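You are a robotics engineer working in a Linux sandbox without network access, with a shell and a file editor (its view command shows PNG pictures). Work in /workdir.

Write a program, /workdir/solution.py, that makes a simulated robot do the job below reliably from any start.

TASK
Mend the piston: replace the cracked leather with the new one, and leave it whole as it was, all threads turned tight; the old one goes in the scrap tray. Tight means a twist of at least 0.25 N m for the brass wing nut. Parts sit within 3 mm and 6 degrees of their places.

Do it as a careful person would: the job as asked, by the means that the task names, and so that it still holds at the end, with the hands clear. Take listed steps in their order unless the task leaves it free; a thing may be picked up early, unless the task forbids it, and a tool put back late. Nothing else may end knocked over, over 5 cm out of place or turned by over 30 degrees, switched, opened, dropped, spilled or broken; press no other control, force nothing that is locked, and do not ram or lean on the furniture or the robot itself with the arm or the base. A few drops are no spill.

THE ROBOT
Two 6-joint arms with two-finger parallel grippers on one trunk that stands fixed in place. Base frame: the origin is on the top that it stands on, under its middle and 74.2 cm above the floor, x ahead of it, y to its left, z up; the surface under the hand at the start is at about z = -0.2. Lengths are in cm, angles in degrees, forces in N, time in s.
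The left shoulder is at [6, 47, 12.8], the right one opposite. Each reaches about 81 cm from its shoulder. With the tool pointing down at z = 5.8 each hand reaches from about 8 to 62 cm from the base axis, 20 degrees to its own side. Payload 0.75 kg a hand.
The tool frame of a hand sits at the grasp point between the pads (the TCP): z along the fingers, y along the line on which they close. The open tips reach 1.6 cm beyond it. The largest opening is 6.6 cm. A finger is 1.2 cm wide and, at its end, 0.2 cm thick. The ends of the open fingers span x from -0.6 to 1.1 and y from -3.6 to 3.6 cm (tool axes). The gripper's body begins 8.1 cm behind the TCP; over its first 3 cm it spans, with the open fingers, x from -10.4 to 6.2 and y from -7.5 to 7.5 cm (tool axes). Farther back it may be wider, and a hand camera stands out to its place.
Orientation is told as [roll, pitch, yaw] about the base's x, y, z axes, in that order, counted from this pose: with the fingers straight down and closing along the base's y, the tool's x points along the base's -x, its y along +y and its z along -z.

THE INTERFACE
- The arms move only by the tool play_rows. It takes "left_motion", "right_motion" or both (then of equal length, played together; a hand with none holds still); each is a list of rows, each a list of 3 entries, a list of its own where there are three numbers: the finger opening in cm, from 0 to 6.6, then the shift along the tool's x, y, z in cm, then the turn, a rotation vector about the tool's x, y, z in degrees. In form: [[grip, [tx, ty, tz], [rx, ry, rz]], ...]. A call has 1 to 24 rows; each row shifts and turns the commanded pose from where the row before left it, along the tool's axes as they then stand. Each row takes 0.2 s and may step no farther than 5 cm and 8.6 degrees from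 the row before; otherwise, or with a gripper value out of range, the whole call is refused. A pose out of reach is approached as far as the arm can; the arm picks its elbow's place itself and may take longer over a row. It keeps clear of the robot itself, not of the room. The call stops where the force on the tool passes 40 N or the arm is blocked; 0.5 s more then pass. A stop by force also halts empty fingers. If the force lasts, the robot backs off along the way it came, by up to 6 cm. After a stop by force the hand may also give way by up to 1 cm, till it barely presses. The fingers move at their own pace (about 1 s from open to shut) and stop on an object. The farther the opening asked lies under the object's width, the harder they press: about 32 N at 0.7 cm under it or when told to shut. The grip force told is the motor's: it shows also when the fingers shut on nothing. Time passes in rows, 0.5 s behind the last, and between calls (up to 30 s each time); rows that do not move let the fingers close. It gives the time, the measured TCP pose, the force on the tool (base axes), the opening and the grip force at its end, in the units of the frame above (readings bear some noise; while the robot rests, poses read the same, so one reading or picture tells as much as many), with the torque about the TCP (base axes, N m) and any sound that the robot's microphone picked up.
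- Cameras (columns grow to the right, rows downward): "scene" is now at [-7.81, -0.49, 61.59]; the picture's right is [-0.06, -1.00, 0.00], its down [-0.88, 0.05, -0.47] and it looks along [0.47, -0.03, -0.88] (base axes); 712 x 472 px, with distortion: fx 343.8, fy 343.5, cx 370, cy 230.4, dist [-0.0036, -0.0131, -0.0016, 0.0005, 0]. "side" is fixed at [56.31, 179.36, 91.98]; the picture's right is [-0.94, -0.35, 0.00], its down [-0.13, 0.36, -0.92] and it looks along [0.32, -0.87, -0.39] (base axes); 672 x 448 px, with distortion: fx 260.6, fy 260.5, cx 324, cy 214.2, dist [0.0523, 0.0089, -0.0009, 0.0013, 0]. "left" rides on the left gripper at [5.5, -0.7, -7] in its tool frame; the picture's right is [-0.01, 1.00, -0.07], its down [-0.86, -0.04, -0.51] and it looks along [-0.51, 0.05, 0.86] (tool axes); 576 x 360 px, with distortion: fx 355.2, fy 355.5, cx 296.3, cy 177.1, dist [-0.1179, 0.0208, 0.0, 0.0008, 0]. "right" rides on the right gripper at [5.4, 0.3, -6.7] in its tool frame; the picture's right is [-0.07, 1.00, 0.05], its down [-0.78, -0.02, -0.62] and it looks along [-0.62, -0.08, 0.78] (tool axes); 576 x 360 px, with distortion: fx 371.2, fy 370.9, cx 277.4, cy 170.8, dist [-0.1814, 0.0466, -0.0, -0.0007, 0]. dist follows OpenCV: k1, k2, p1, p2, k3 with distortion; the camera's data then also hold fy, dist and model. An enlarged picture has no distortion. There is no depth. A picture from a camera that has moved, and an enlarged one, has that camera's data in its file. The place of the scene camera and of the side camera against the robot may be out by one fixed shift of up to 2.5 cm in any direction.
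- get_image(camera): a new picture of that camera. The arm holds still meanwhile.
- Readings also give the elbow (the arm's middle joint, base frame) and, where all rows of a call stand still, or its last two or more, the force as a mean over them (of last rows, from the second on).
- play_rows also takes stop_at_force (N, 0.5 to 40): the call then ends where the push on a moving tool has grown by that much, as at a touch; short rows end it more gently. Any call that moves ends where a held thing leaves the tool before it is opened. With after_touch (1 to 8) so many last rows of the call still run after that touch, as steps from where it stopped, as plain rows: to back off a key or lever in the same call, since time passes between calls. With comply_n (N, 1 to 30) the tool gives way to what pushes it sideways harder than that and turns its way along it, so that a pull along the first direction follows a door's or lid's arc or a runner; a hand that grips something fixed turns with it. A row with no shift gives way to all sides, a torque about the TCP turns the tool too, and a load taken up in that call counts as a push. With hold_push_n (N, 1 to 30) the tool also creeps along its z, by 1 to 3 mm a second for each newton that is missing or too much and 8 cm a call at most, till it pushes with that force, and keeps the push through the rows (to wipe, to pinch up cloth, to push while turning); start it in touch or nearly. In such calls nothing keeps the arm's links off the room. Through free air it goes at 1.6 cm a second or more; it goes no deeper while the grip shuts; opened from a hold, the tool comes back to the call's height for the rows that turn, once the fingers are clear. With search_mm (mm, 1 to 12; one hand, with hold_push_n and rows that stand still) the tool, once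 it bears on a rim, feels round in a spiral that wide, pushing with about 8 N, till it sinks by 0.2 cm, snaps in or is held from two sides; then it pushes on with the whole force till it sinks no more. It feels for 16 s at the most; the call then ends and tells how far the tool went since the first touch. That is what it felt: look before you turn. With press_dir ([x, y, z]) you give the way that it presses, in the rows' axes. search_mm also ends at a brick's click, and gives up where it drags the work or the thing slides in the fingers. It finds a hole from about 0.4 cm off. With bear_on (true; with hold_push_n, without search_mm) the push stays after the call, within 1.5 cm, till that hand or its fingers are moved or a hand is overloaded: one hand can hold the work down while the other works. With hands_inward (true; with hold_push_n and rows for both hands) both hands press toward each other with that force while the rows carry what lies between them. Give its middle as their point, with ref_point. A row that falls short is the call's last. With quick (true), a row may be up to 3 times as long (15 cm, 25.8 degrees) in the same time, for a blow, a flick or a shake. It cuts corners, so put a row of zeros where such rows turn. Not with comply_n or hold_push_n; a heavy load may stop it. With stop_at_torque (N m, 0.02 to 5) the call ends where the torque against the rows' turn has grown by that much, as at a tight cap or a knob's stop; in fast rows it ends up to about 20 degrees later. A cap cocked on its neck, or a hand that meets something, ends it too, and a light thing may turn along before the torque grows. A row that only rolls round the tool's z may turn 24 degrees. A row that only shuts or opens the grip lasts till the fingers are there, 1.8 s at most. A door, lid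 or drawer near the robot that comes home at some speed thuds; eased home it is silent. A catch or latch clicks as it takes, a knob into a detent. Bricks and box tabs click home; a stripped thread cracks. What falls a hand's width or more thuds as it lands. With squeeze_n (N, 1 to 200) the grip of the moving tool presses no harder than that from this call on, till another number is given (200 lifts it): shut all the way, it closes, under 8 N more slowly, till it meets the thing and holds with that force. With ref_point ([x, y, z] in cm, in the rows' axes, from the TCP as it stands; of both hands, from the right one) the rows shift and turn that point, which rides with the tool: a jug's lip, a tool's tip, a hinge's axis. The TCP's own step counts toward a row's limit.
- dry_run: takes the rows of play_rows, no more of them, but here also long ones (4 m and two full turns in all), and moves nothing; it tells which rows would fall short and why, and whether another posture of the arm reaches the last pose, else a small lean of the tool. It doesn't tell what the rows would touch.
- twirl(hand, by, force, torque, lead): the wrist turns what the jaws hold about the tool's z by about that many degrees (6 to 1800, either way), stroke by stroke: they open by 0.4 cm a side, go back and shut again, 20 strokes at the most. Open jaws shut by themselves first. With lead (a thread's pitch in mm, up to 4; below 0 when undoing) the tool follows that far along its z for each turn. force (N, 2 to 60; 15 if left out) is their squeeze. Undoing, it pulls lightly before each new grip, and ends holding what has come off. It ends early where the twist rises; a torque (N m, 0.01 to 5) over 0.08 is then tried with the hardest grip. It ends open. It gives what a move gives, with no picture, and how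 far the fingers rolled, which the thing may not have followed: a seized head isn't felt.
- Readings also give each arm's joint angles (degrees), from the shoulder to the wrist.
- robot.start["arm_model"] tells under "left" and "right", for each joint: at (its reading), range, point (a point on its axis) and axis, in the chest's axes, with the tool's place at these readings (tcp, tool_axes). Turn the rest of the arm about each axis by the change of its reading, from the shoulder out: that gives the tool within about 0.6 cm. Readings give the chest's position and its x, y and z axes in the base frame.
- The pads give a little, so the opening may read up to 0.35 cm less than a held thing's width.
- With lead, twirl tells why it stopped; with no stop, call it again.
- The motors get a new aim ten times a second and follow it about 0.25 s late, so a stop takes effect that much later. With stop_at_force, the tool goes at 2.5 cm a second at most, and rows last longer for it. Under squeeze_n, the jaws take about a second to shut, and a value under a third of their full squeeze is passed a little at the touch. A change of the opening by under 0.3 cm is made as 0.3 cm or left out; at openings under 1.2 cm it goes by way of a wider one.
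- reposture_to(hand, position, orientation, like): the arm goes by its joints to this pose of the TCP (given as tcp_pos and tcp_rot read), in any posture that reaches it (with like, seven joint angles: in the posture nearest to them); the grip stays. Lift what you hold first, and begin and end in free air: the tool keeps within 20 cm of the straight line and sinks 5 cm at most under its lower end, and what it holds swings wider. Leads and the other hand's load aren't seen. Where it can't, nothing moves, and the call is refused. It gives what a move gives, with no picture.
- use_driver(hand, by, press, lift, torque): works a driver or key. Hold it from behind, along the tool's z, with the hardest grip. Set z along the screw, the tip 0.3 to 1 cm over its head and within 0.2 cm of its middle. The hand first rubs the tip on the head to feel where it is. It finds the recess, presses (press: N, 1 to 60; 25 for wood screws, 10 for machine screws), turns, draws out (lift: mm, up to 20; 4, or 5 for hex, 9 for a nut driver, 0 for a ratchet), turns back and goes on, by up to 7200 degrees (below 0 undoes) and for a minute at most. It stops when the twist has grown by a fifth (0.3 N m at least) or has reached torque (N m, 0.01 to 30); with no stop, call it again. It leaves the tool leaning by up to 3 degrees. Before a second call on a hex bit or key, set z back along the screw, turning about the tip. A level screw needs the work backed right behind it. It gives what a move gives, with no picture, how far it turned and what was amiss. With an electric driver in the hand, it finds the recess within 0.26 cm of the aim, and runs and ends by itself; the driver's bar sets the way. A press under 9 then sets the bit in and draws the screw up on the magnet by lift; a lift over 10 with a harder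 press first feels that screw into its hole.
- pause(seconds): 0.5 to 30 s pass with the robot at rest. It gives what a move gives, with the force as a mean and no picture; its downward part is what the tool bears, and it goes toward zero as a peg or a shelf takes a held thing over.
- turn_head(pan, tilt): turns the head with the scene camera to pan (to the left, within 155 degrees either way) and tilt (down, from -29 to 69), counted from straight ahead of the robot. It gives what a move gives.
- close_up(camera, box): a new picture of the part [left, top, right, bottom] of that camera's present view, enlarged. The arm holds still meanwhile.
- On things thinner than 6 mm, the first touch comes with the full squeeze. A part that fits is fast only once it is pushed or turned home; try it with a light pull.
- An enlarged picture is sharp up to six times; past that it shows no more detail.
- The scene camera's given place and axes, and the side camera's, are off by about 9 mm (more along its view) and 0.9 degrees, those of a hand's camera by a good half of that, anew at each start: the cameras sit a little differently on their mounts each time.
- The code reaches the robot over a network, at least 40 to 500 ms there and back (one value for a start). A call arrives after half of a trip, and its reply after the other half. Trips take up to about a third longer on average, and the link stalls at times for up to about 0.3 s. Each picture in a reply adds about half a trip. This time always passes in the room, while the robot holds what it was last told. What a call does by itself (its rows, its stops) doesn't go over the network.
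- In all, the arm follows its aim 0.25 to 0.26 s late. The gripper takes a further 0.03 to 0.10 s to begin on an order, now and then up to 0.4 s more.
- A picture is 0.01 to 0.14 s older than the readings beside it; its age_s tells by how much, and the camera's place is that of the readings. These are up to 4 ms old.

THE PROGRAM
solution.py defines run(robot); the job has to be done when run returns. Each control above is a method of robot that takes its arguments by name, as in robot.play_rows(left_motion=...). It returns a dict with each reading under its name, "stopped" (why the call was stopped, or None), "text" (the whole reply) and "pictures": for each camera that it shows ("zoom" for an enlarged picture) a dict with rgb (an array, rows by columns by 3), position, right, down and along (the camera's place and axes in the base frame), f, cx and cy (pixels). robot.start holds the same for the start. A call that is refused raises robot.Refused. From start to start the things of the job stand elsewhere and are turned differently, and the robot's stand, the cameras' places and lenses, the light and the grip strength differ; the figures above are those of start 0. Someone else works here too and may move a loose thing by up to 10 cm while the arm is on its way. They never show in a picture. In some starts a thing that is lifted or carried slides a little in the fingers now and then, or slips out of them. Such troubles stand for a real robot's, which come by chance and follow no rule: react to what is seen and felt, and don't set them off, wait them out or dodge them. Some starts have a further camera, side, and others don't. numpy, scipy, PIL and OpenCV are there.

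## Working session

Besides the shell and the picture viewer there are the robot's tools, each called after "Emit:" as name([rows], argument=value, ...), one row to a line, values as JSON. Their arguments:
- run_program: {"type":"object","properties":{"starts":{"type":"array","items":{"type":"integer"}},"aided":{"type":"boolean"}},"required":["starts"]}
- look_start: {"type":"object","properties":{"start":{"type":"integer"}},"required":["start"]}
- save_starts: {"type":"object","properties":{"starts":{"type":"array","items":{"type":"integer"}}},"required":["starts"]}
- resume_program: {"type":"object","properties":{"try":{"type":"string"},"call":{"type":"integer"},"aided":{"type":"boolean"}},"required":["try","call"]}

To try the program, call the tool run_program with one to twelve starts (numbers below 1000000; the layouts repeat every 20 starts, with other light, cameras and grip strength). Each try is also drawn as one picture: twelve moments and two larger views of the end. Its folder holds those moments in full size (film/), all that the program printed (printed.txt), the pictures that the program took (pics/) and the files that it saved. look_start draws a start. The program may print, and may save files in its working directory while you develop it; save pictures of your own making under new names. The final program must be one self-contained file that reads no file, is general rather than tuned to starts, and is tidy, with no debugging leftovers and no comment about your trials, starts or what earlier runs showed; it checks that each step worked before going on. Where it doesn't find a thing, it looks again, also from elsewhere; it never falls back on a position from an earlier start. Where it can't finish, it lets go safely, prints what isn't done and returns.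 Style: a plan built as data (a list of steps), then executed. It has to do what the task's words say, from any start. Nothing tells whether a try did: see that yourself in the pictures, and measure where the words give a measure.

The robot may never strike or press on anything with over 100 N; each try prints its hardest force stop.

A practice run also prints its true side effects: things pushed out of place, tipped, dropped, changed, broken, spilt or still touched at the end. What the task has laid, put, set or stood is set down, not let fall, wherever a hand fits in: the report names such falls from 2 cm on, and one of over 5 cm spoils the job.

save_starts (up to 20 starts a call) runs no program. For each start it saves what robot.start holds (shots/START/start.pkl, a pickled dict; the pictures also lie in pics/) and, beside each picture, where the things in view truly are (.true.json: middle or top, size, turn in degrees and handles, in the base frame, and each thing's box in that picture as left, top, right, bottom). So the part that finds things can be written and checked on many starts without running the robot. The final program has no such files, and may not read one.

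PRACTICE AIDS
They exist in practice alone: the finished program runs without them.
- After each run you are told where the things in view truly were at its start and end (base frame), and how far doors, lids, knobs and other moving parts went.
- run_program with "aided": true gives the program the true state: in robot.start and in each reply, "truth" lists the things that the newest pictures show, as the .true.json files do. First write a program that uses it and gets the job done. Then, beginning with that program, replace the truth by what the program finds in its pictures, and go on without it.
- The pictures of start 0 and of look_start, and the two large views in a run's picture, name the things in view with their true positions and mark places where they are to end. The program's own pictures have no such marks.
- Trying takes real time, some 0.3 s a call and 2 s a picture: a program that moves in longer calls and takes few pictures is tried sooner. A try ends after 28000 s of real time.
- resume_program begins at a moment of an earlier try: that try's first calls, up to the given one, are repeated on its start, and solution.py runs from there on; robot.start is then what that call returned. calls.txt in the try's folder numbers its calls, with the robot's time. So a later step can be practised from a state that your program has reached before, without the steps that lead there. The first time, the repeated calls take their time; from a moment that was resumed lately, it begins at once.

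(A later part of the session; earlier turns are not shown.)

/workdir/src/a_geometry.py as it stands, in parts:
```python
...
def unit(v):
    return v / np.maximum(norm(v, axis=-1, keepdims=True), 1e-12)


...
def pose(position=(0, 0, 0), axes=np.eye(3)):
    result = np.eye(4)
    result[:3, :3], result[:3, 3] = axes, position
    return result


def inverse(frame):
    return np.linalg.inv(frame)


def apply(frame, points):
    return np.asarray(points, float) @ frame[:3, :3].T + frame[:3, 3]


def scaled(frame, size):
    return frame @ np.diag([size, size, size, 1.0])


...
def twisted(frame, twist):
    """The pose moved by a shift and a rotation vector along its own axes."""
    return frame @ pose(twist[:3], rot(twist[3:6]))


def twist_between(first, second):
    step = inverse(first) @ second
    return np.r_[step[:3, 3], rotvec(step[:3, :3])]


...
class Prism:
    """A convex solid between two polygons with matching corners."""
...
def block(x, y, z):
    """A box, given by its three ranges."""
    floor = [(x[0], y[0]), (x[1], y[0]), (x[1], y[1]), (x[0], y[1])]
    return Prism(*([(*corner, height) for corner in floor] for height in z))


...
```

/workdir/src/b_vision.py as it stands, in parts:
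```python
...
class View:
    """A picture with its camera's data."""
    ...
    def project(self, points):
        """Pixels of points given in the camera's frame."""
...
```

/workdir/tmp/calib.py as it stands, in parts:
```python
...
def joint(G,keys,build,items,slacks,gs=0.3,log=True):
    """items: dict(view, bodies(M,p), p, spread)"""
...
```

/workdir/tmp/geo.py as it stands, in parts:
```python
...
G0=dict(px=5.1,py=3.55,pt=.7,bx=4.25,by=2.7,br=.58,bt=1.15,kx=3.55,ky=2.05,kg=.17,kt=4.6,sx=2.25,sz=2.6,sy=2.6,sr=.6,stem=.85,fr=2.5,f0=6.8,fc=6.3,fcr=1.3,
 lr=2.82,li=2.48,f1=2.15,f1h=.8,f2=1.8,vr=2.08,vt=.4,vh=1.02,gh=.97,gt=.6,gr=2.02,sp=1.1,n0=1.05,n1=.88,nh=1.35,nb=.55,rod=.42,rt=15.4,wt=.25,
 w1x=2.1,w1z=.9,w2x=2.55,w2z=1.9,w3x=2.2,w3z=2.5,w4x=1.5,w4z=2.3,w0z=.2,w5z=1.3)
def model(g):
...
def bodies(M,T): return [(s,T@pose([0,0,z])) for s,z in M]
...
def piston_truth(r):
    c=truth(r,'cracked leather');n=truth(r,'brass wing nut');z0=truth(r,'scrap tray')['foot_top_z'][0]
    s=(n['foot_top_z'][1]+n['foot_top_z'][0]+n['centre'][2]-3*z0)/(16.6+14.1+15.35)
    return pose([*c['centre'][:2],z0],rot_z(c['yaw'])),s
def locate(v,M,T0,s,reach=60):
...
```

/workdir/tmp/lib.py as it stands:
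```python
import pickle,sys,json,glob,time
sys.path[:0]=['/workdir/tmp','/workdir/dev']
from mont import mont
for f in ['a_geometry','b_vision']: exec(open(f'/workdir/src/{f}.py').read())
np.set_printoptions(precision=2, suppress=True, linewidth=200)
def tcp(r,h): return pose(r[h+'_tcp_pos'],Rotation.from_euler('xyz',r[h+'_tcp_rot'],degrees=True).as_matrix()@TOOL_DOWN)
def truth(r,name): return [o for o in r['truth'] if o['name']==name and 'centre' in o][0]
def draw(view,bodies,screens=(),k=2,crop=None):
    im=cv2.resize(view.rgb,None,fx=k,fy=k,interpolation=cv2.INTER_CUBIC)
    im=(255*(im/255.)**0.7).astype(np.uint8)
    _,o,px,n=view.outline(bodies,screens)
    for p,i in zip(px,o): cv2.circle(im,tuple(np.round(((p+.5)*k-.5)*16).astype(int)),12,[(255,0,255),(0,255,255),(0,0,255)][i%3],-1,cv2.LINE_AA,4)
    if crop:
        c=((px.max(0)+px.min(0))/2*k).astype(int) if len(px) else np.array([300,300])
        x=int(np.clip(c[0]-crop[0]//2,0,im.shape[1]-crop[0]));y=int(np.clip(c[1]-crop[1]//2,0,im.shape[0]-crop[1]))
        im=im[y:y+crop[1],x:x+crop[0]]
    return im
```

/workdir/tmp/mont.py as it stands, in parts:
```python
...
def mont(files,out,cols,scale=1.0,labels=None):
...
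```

View /workdir/tmp/a.jpg

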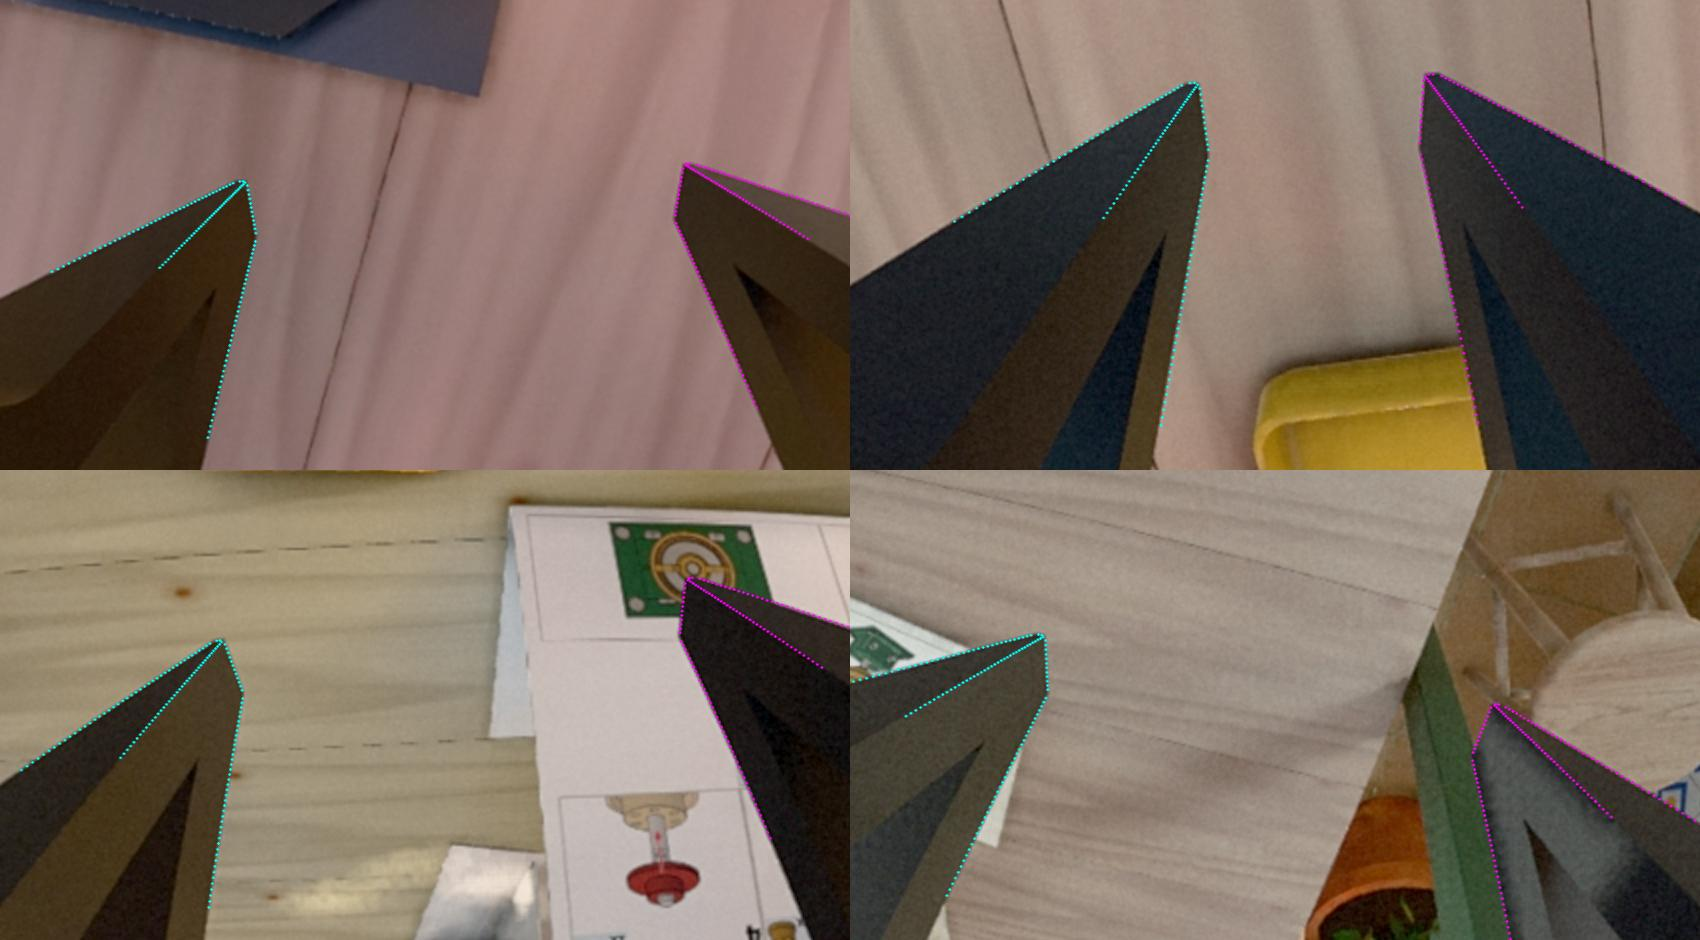

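```bash
cd /workdir; cat > tmp/geo2.py <<'E'
from calib import *
from geo import *
import fing
def fsolids(s,zb=-1.5):
    k=(1.6-zb)/3.122
    q=lambda x0,x1,y0,y1,z:[(x0,s*y0,z),(x1,s*y0,z),(x1,s*y1,z),(x0,s*y1,z)]
    return Prism(q(-.15,.845,0,.152,1.6),q(-.15-1.1*k,.845+.622*k,.3*k,.152+1.387*k,zb),spacing=.08)
FS=[fsolids(s,-6) for s in(1,-1)]
BU=[block((0,3.1),(s*.4,s*2.8),(-6,-3.2)) for s in(1,-1)]
def cover(v,T,w):
    for s,f,b in zip((1,-1),FS,BU):
        for so in(f,b):
            P=apply(T@pose([0,s*w/2,0]),so.rims[0]);P=P[P[:,2]>.5]
            cv2.fillConvexPoly(v.covered,cv2.convexHull(v.project(P).round().astype(np.int32)),1)
    v.covered=cv2.dilate(v.covered,np.ones((7,7),np.uint8))
FG,CT=pickle.load(open('tmp/fing.pkl','rb'))
CT={k:T@pose([FG['xa']+.15,0,FG['z']-1.6]) for k,T in CT.items()}   # tool in camera
if __name__=='__main__':
    G={**G0,'kt':4.25,'px':4.95,'py':3.4,'pt':.6,'bt':1.05,'sz':2.3,'lr':2.76,'fr':2.6,'kg':.13,'ky':2.0,'bx':4.2}
    M=model(G);items=[];rng=np.random.default_rng(0)
    for st in(0,3,9):
        L=pickle.load(open(f'runs/003_start{st}/log.pkl','rb'));P,s=piston_truth(L[0][2])
        for i in [4,21,23,61,65,67,69,71,75,77,79,99,101,139,145,147,149,151,155,157]:
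            h,pic=list(L[i][2]['pictures'].items())[0];v=View(pic);cam=v.told
            if h!='zoom':
                cover(v,CT[st,h],L[i-1][2][h+'_width']);cam=tcp(L[i-1][2],h)@inverse(CT[st,h])
            su,T,sd,sc=locate(v,M,inverse(cam)@P,s,100 if h=='zoom' else 50)
            print(st,i,round(su,2),twist_between(P,cam@T))
            if su>.38: items.append(dict(views=[v],p=np.zeros(6),spread=[1,1,1,4,4,4],bodies=lambda M,p,i,T=T,s=s:bodies(M,scaled(twisted(T,p),s)),k=1.6 if h=='zoom' else 1))
    G=joint(G,list(G),model,items,[2.5,2,2,1.5,1.5,1.2,1,1,1,.8,.8])
    pickle.dump(G,open('tmp/geo.pkl','wb'))
    mont([draw(it['views'][0],it['bodies'](model(G),it['p'],0),k=2 if it['k']>1 else 3,crop=(600,720)) for it in[items[j] for j in(0,3,10,20,27,-1)]],'tmp/a.jpg',3)
E
time python3 tmp/geo2.py
```

```text
0 4 0.48 [-0.34  0.99  1.82  0.75 -0.18  0.09]
0 21 0.47 [-0.33  2.16  0.29  3.69  0.36  0.92]
0 23 0.52 [-0.29  1.76  0.41  3.69  0.55  2.44]
0 61 0.54 [-0.29  1.79  0.45  3.58  0.64  1.09]
0 65 0.53 [-0.27  1.77  0.22  3.68  1.19  1.6 ]
0 67 0.48 [-0.25  1.58  0.27  3.08  0.53  0.62]
0 69 0.44 [ 0.04  1.16  0.13  2.45  0.69 -0.06]
0 71 0.42 [ 0.2   0.51  0.18  2.31  0.99 -0.76]
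0 75 0.39 [ 0.44  0.6   0.65  3.42  0.84 -0.2 ]
0 77 0.4 [ 0.03  0.48  0.23  2.75  0.65 -0.18]
0 79 0.44 [ 0.56 -0.34  0.07  0.33  1.05 -1.19]
0 99 0.49 [ 2.84  1.36 -0.52  0.89 -3.89  2.56]
0 101 0.11 [-3.49  0.14  0.23  0.73  9.03 -5.88]
0 139 0.15 [-1.14  0.83 -2.59  3.4  -0.68  7.49]
0 145 0.47 [ 2.75  1.61 -0.64  1.53 -4.08 -9.79]
0 147 0.47 [ 2.11  1.11 -1.42  1.39 -4.52  2.69]
0 149 0.43 [ 1.81  0.88 -0.68  0.53 -4.48  3.07]
0 151 0.35 [ 1.54  1.05 -0.62  0.04 -5.6  -2.34]
0 155 0.42 [ 1.82  0.53 -1.69  0.38 -5.49  3.48]
0 157 0.43 [ 1.63  1.25 -1.56  1.49 -5.43  1.34]
3 4 0.52 [ 0.15  0.29  0.38  0.62  0.77 -0.45]
3 21 0.47 [ 0.15 -0.67 -0.12 -0.72 -0.96 -0.58]
3 23 0.53 [ 0.12 -0.44  0.01 -0.68 -0.96 -0.68]
3 61 0.56 [ 0.08 -0.44  0.06 -0.93 -1.02 -0.45]
3 65 0.54 [ 0.08 -0.43 -0.17 -0.64 -0.23 -0.56]
3 67 0.46 [ 0.03 -0.47 -0.13 -0.54 -0.69  0.07]
3 69 0.45 [ 0.03 -0.38 -0.21 -0.76 -0.14 -0.17]
3 71 0.42 [-0.1  -0.24 -0.12 -1.27  0.71  0.18]
3 75 0.41 [-0.03 -0.22 -0.35 -2.33  0.82  0.86]
3 77 0.43 [-0.1  -0.3  -0.22 -1.18  1.08  0.01]
3 79 0.44 [-0.13  0.15 -0.19 -0.04  0.7  -0.32]
3 99 0.53 [-0.    0.68 -0.2   2.58 -0.33  2.28]
3 101 0.55 [ 0.    0.89 -0.08  2.55 -0.26  1.57]
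3 139 0.57 [ 0.02  0.93 -0.05  2.29 -0.15  2.1 ]
3 145 0.51 [ 0.03  0.8  -0.24  2.92 -0.6   2.62]
3 147 0.49 [-0.19  0.04 -0.3   2.33 -0.58  3.23]
3 149 0.48 [-0.07 -0.2  -0.17  2.21 -1.36  3.46]
3 151 0.41 [-0.5   0.03 -0.22  3.25 -2.81  2.18]
3 155 0.46 [-0.13 -0.58 -0.17  1.8  -0.84  3.8 ]
3 157 0.48 [-0.18 -0.31 -0.33  2.22 -1.75  3.59]
9 4 0.5 [ 0.7  -0.55 -0.02  0.33 -0.72 -0.26]
9 21 0.5 [-0.57 -0.98  0.31 -3.93 -1.21  2.28]
9 23 0.55 [-0.53 -1.11  0.61 -3.83 -0.62  1.91]
9 61 0.59 [-0.59 -1.06  0.69 -3.88 -0.65  1.22]
9 65 0.54 [-0.49 -1.15  0.5  -3.97 -0.51  1.25]
9 67 0.51 [-0.57 -0.94  0.28 -4.03 -1.18  2.03]
9 69 0.47 [-0.71 -0.08  0.01 -4.22 -1.06  2.96]
9 71 0.45 [-0.84  0.19  0.35 -3.25 -0.11  4.12]
9 75 0.39 [-1.01  0.17 -0.22 -5.06  0.94  4.04]
9 77 0.43 [-1.08  0.61  0.05 -3.64 -0.34  3.19]
9 79 0.43 [-0.72  0.58 -0.09 -4.17 -0.16  2.8 ]
9 99 0.51 [ 0.45  0.04 -0.06 -0.62  0.19 -2.95]
9 101 0.56 [ 0.3  -0.35  0.05 -0.72 -0.18 -3.01]
9 139 0.58 [ 0.37 -0.35  0.16 -0.8  -0.2  -2.77]
9 145 0.52 [ 0.25 -0.28 -0.11 -1.33  0.47 -2.99]
9 147 0.49 [ 0.4   0.24 -0.22 -1.43  0.26 -3.13]
9 149 0.4 [ 0.45  0.14 -0.1  -2.48 -0.8  -2.83]
9 151 0.39 [ 0.54  0.23 -0.29 -2.42 -0.61 -3.47]
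9 155 0.46 [ 0.52  0.63 -0.3  -1.89 -0.74 -3.14]
9 157 0.44 [ 0.24  0.04 -0.26 -2.92 -0.29 -2.81]
2.5 0.478 0.115; 2 0.508 0.121; 2 0.521 0.048; 1.5 0.521 0.02; 1.5 0.528 0.034; 1.2 0.53 0.022; 1 0.536 0.024; 1 0.542 0.019; 1 0.546 0.013; 0.8 0.549 0.014; 0.8 0.554 0.014; 
px=5.096, py=3.493, pt=0.570, bx=4.283, by=2.644, br=0.583, bt=0.952, kx=3.468, ky=2.161, kg=0.203, kt=3.938, sx=2.236, sz=2.315, sy=2.713, sr=0.663, stem=0.850?, fr=2.506, f0=6.770, fc=6.300?, fcr=1.300?, lr=2.773, li=2.539, f1=2.209, f1h=0.771, f2=1.899, vr=2.156, vt=0.357, vh=1.085, gh=1.106, gt=0.619, gr=2.112, sp=1.106, n0=1.050?, n1=0.893, nh=1.338, nb=0.400, rod=0.403, rt=15.585, wt=0.222, w1x=2.369, w1z=1.270, w2x=2.538, w2z=2.042, w3x=2.096, w3z=2.504, w4x=1.432, w4z=2.327, w0z=-0.124, w5z=1.196
real	2m17.154s
user	2m34.252s
sys	0m0.667s
```

View /workdir/tmp/a.jpg

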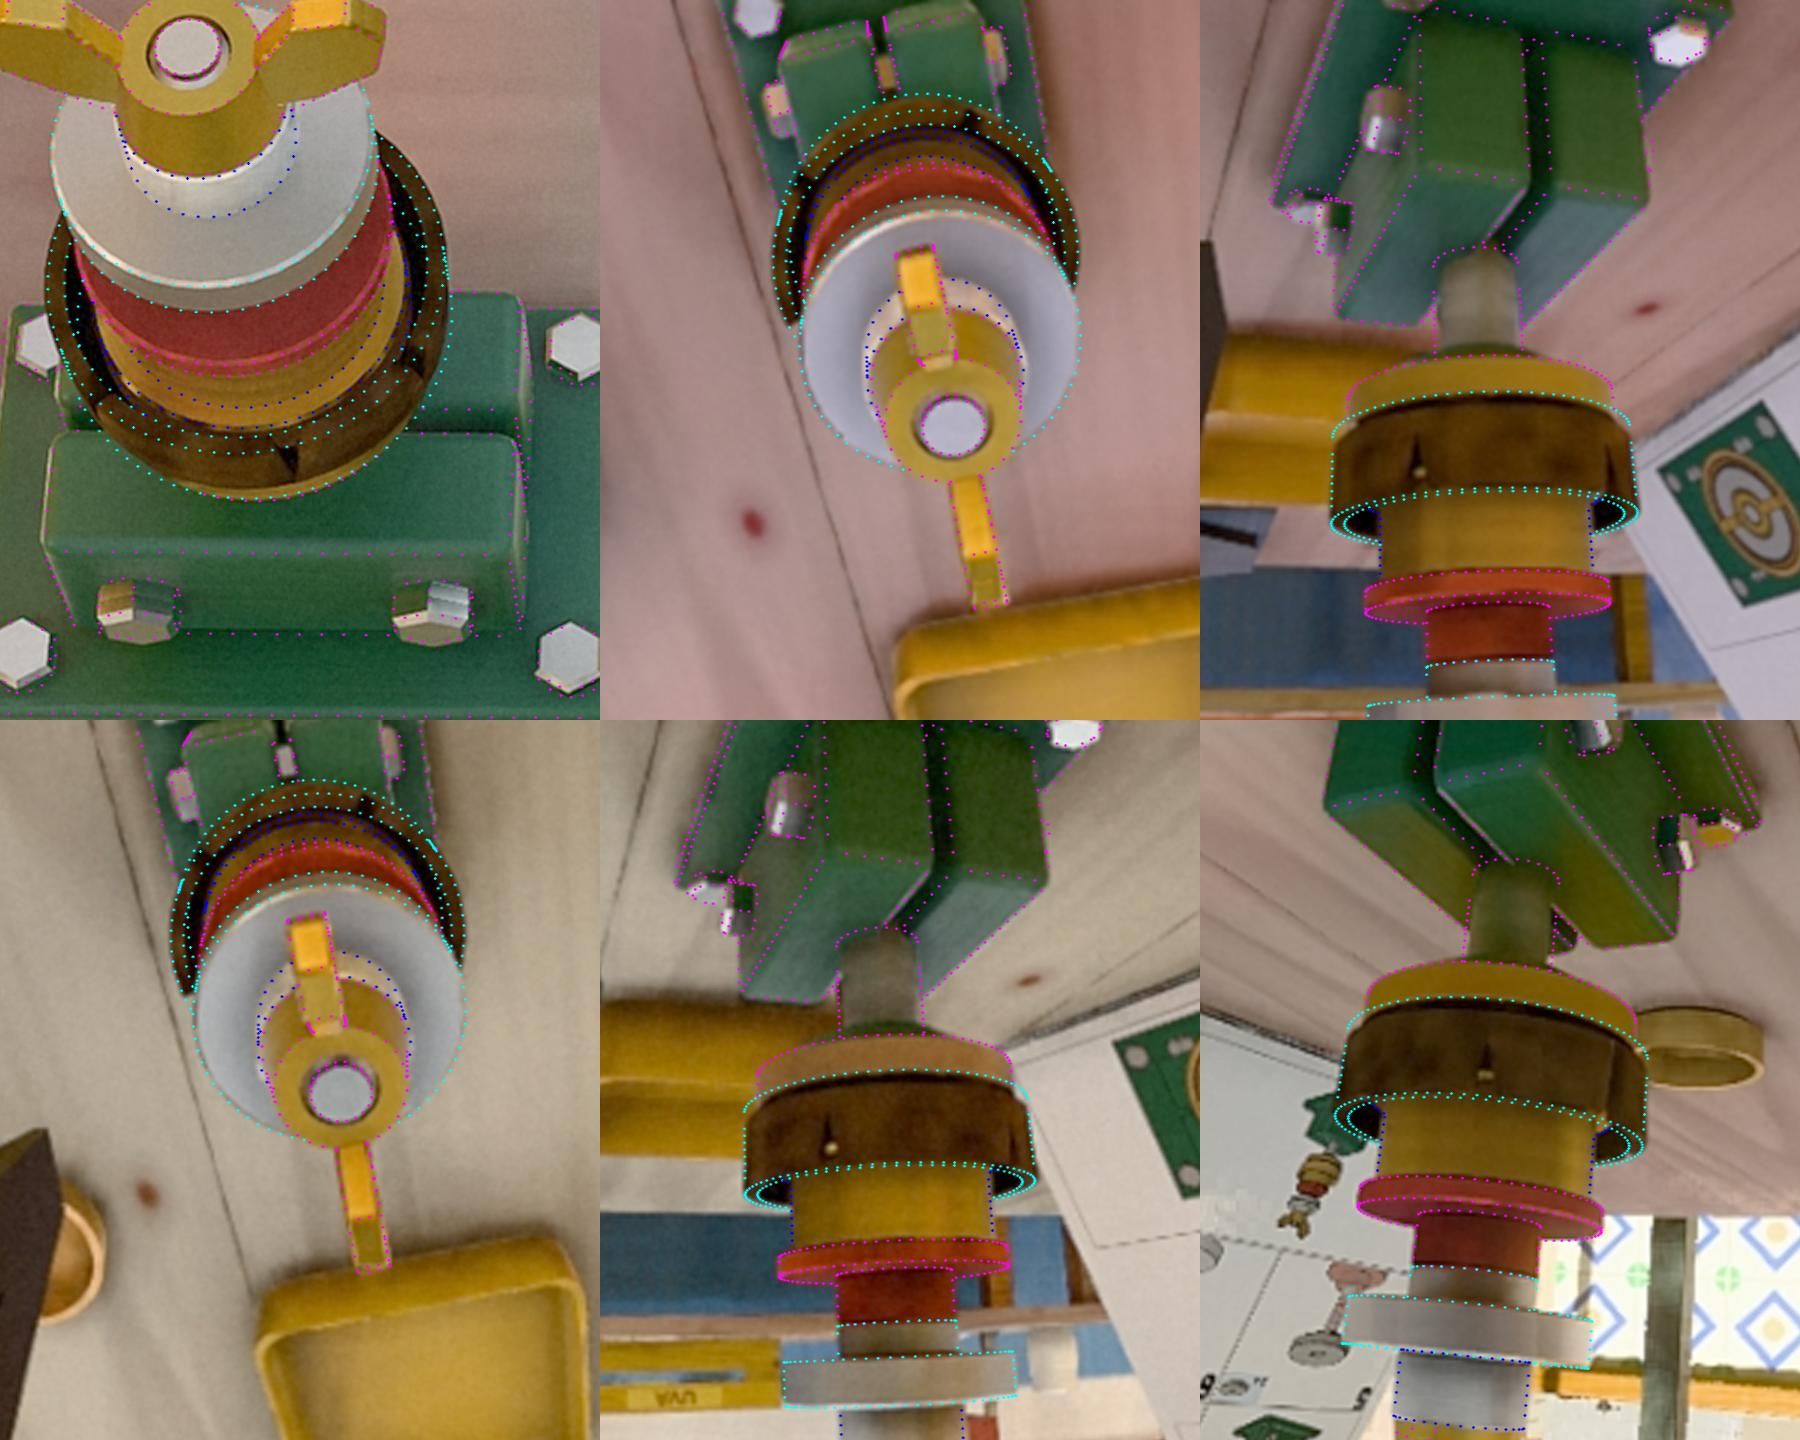

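```bash
cd /workdir; cat > tmp/kin.py <<'E'
from geo2 import *
G=pickle.load(open('tmp/geo.pkl','rb'));G.update(nb=.55,stem=.8,lr=2.79,w0z=0.0);M=model(G)
class Kin:
    def __init__(s,st,h):
        m=st['arm_model'][h];k=[0,1,3,4,5,6]
        s.at=np.array(m['at'])[k];s.pt=np.array(m['point'])[k];s.ax=unit(np.array(m['axis'])[k])
        s.tool=pose(m['tcp'],Rotation.from_matrix(np.array(m['tool_axes']).T).as_matrix());s.chest=pose(st['chest position'],np.array(st['chest axes']).T)
    def fk(s,q):
        T=s.chest
        for a,p,d in zip(s.ax,s.pt,q-s.at):
            R=rot(a*d);T=T@pose(p-R@p,R)
        return T@s.tool
    def ik(s,T,q):
        return least_squares(lambda q:twist_between(T,s.fk(q))*[1,1,1,.2,.2,.2],q).x
if __name__=='__main__':
  D={}
  for st in(0,3,9):
    L=pickle.load(open(f'runs/003_start{st}/log.pkl','rb'));P,s=piston_truth(L[0][2])
    for h,I in(('left',range(21,82,2)),('right',range(99,160,2))):
        K=Kin(L[0][2],h);E=np.eye(4);out=[];e=[]
        for i in I:
            r=L[i-1][2];v=View(L[i][2]['pictures'][h]);cover(v,CT[st,h],r[h+'_width'])
            q=np.array(r[h+'_joint angles'])[[0,1,3,4,5,6]];A=tcp(r,h);e.append(twist_between(A,K.fk(q)))
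            cam=A@E@inverse(CT[st,h])
            su,T,sd,sc=locate(v,M,inverse(cam)@P,s,50 if not out else 25)
            true=P@inverse(T)@CT[st,h]
            if su>.45: E=inverse(A)@true
            out.append((i,q,A,true,su,r[h+'_force']))
        print(st,h,'fk err',abs(np.array(e)).max(0))
        D[st,h]=(L[0][2]['arm_model'],L[0][2]['chest position'],L[0][2]['chest axes'],P,s,out)
  pickle.dump(D,open('tmp/kin.pkl','wb'))
E
python3 tmp/kin.py; cat > tmp/kin2.py <<'E'
from kin import *
D=pickle.load(open('tmp/kin.pkl','rb'))
for (st,h),(am,cp,ca,P,s,out) in D.items():
    K=Kin({'arm_model':am,'chest position':cp,'chest axes':ca},h);C=P@pose([0,0,13*s])
    out=[o for o in out if o[4]>.47]
    def res(x): return np.array([twist_between(C,A@inverse(K.fk(q))@K.fk(q+x)@inverse(T)@C) for i,q,A,T,su,F in out])
    x=least_squares(lambda x:np.r_[(res(x)*[10,10,5,2,2,1]).ravel(),x/3],np.zeros(6),loss='soft_l1').x
    print(st,h,x,res(x).std(0))
    if (st,h) in((0,'left'),(9,'right'),):
        for o,r in zip(out,res(x)): print(o[0],o[1],round(o[4],2),r)
E
python3 tmp/kin2.py
```

```text
0 left fk err [0.05 0.07 0.07 0.07 0.15 0.12]
0 right fk err [0.05 0.06 0.08 0.09 0.08 0.13]
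3 left fk err [0.05 0.07 0.06 0.08 0.15 0.1 ]
3 right fk err [0.05 0.05 0.09 0.09 0.13 0.11]
9 left fk err [0.06 0.06 0.07 0.08 0.07 0.1 ]
9 right fk err [0.05 0.05 0.06 0.08 0.09 0.08]
0 left [-1.2  -0.93  1.27  3.88 -0.42 -2.62] [0.1  0.07 0.09 0.15 0.16 0.15]
21 [ 75.7  -4.9 101.5  -0.5  83.5   0. ] 0.55 [ 0.13  0.1  -0.21 -0.02 -0.36 -0.13]
23 [75.8 14.6 76.2 -0.5 89.   0.2] 0.59 [-0.04  0.01 -0.03 -0.   -0.06  0.31]
25 [75.8 18.9 69.7 -0.5 91.2  0.2] 0.61 [-0.03 -0.01  0.1   0.07 -0.26  0.14]
27 [75.8 17.  75.  -0.5 89.5  0.2] 0.58 [-0.03 -0.01  0.04 -0.01 -0.18  0.27]
29 [75.8 12.8 80.7 -0.5 87.9  0.2] 0.58 [-0.01  0.03 -0.03  0.02 -0.09  0.32]
31 [75.8 14.8 75.8 -0.5 89.2  0.2] 0.59 [-0.01  0.02 -0.02 -0.08 -0.07  0.1 ]
33 [73.3 14.9 75.5 -0.5 89.3 -2.2] 0.61 [ 0.   -0.03 -0.02 -0.13 -0.12  0.12]
35 [75.6 14.9 75.5 -0.5 89.3  0. ] 0.59 [-0.01  0.01 -0.02 -0.06 -0.08  0.22]
37 [78.2 14.9 75.5 -0.5 89.3  2.5] 0.58 [-0.06  0.02  0.03 -0.03 -0.11  0.06]
39 [75.9 14.9 75.5 -0.5 89.3  0.4] 0.58 [-0.03  0.01 -0.01 -0.07 -0.11  0.22]
41 [75.9 14.9 72.  -0.5 93.   0.4] 0.58 [-0.03 -0.   -0.03 -0.13 -0.14  0.11]
43 [75.8 14.9 75.  -0.5 89.6  0.3] 0.59 [-0.01  0.01 -0.02 -0.07 -0.13  0.13]
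45 [79.2 15.  75.2 -8.2 89.5  3.7] 0.58 [-0.01  0.03  0.04 -0.12 -0.15  0.03]
47 [76.  15.  75.2 -0.8 89.6  0.4] 0.59 [-0.01 -0.02 -0.   -0.06 -0.14  0.15]
49 [72.2 15.  75.3  7.2 89.4 -3.5] 0.58 [-0.05 -0.05 -0.01 -0.13 -0.09  0.42]
51 [75.6 15.  75.3 -0.4 89.4  0. ] 0.59 [-0.03 -0.   -0.01 -0.13 -0.11  0.15]
53 [75.6 20.7 67.3 -0.4 99.8  0. ] 0.6 [-0.03 -0.02  0.04 -0.05 -0.15  0.35]
55 [75.7 16.9 75.1 -0.4 89.6  0.2] 0.6 [-0.04  0.01  0.02 -0.05 -0.17  0.26]
57 [75.7 11.3 83.3 -0.5 79.   0.1] 0.58 [-0.03 -0.   -0.06 -0.12 -0.26  0.07]
59 [75.8 14.5 76.2 -0.5 88.9  0.2] 0.6 [-0.02  0.   -0.02 -0.12 -0.08  0.15]
61 [ 75.8  14.9  75.7  -0.5  89.2 -29.4] 0.6 [-0.02 -0.01  0.03 -0.06 -0.13 -0.09]
63 [75.8 14.9 75.7 -0.4 89.2 29.9] 0.6 [-0.01  0.02  0.02  0.07 -0.36  0.02]
65 [75.8 14.9 75.7 -0.5 89.1 60. ] 0.6 [-0.04  0.03  0.02  0.09 -0.23  0.1 ]
67 [ 76.   -4.8 103.6  -0.7  67.5   0.4] 0.57 [ 0.01  0.01 -0.15 -0.11 -0.29  0.09]
69 [ 76.  -17.5 127.7  -0.7  55.7   0.3] 0.53 [ 0.36  0.11 -0.25 -0.43  0.49  0.15]
71 [ 75.9   0.2 121.8  -0.7  53.    0.4] 0.52 [ 0.12 -0.13  0.08  0.07 -0.07  0.17]
73 [ 66.9   0.9 120.8   0.4  53.   -9.3] 0.51 [ 0.2  -0.16  0.03 -0.38  0.24 -0.21]
77 [ 75.7 -21.1 140.9  -0.6  45.9   0.2] 0.47 [ 0.01 -0.17 -0.07  0.18 -0.32  0.29]
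79 [ 75.6 -14.7 139.5  -1.   20.2   0.4] 0.52 [ 0.16 -0.11 -0.03 -0.58  0.05 -0.15]
81 [ 75.6 -14.2 110.8  -0.5  83.    0.2] 0.55 [ 0.21  0.14 -0.32 -0.15 -0.24 -0.06]
0 right [ 1.34 -1.14  1.8   1.03 -5.13  3.21] [0.07 0.11 0.14 0.28 0.34 0.27]
3 left [ 0.21 -0.43  0.08 -0.87  0.01  0.68] [0.1  0.05 0.08 0.14 0.24 0.18]
3 right [-1.01 -1.    0.82  2.6  -0.11  0.99] [0.06 0.06 0.08 0.14 0.21 0.09]
9 left [ 1.95  0.4   0.14 -3.91 -1.39 -0.22] [0.07 0.06 0.07 0.25 0.2  0.17]
9 right [ 0.26 -0.71  0.91 -0.56 -1.2  -2.68] [0.07 0.06 0.06 0.17 0.2  0.16]
99 [67.3  7.4 86.6 -0.2 86.2  0.1] 0.6 [-0.06 -0.03 -0.13  0.26  0.55  0.17]
101 [67.3 29.8 52.8 -0.2 97.3  0.1] 0.63 [ 0.06 -0.02 -0.03  0.31  0.22  0.1 ]
103 [ 67.3  36.5  41.2  -0.2 102.3   0. ] 0.64 [ 0.02 -0.03 -0.04  0.11 -0.07 -0.21]
105 [67.4 32.1 52.1 -0.2 97.8  0.1] 0.65 [ 0.05 -0.04 -0.05  0.29  0.34  0.09]
107 [67.4 26.5 61.  -0.2 94.4  0.1] 0.62 [ 0.04 -0.03 -0.07  0.31  0.54  0.25]
109 [67.4 29.2 53.6 -0.2 97.1  0.1] 0.64 [ 0.05 -0.03 -0.06  0.24  0.19  0.02]
111 [69.5 29.5 53.1 -0.2 97.3  2.2] 0.66 [ 0.04 -0.01 -0.09  0.08  0.26 -0.16]
113 [67.4 29.5 53.1 -0.2 97.3  0.1] 0.63 [ 0.03 -0.04 -0.08  0.24  0.31  0.12]
115 [65.1 29.7 52.8 -0.2 97.4 -2.2] 0.64 [ 0.03 -0.03 -0.02  0.18  0.6  -0.1 ]
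117 [67.1 29.8 52.8 -0.2 97.3 -0.2] 0.63 [ 0.03 -0.02 -0.05  0.32  0.37  0.18]
119 [ 67.1  30.6  47.4  -0.2 101.9  -0.2] 0.64 [ 0.02 -0.02 -0.08  0.16  0.35 -0.07]
121 [67.2 30.6 52.1 -0.2 97.9 -0.1] 0.64 [ 0.02 -0.01 -0.09  0.22  0.25  0.06]
123 [64.3 30.6 52.4  7.8 97.7 -2. ] 0.64 [ 0.06 -0.02 -0.02  0.21  0.05 -0.11]
125 [67.1 30.6 52.3 -0.1 97.6 -0.1] 0.64 [ 0.03 -0.04 -0.07  0.21  0.26  0.15]
127 [70.3 30.6 52.3 -8.  97.6  1.9] 0.63 [ 0.03 -0.03 -0.08  0.13  0.37  0.27]
129 [67.6 30.6 52.4 -0.5 97.4  0. ] 0.63 [ 0.06 -0.01 -0.07  0.25  0.29  0.09]
131 [ 67.4  39.1  36.7  -0.1 112.    0. ] 0.65 [ 0.02 -0.   -0.04  0.19  0.52  0.06]
133 [67.4 32.  52.2 -0.2 97.7  0. ] 0.64 [ 0.06 -0.02 -0.04  0.31  0.27  0.09]
135 [67.4 24.7 64.3 -0.2 84.7  0. ] 0.64 [ 0.05 -0.04 -0.1   0.18  0.19  0.17]
137 [67.4 29.7 52.7 -0.2 97.3  0. ] 0.64 [ 0.05 -0.02 -0.01  0.22  0.18  0.04]
139 [ 67.4  29.8  52.5  -0.2  97.5 -29.7] 0.66 [ 0.07 -0.03 -0.03  0.14  0.38 -0.05]
141 [67.4 30.  52.6 -0.2 97.3 30. ] 0.66 [ 0.05 -0.03 -0.07  0.08  0.1  -0.  ]
143 [67.4 30.  52.6 -0.2 97.3 59.8] 0.64 [ 0.05 -0.   -0.08  0.47  0.56  0.39]
145 [67.6  7.3 89.7 -0.5 69.6  0.4] 0.61 [ 0.02 -0.01 -0.13  0.11  0.36  0.01]
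147 [ 67.3  -5.  116.1  -0.4  55.    0.1] 0.56 [-0.23  0.11 -0.09 -0.11 -0.12  0.32]
149 [ 67.2  11.4 107.2  -0.3  56.2  -0.2] 0.53 [-0.08  0.08  0.07 -0.04 -0.06 -0.23]
151 [ 74.5  11.9 106.5  -0.9  56.6   7.6] 0.5 [-0.02  0.21  0.04 -0.46 -0.05 -0.08]
153 [ 59.9  11.8 106.2   0.6  56.9  -7.9] 0.58 [-0.05 -0.03  0.11 -0.18 -0.11  0.25]
155 [ 67.3  -8.4 129.8  -0.4  44.4   0.4] 0.56 [-0.13  0.09  0.02 -0.04 -0.01 -0.03]
157 [ 67.5  -3.3 127.4  -1.5  21.1   1.4] 0.56 [-0.07  0.06  0.07  0.13  0.18 -0.22]
159 [67.6 -2.3 98.3 -0.2 83.7  0.5] 0.59 [-0.19  0.07 -0.19  0.16  0.49  0.28]
```

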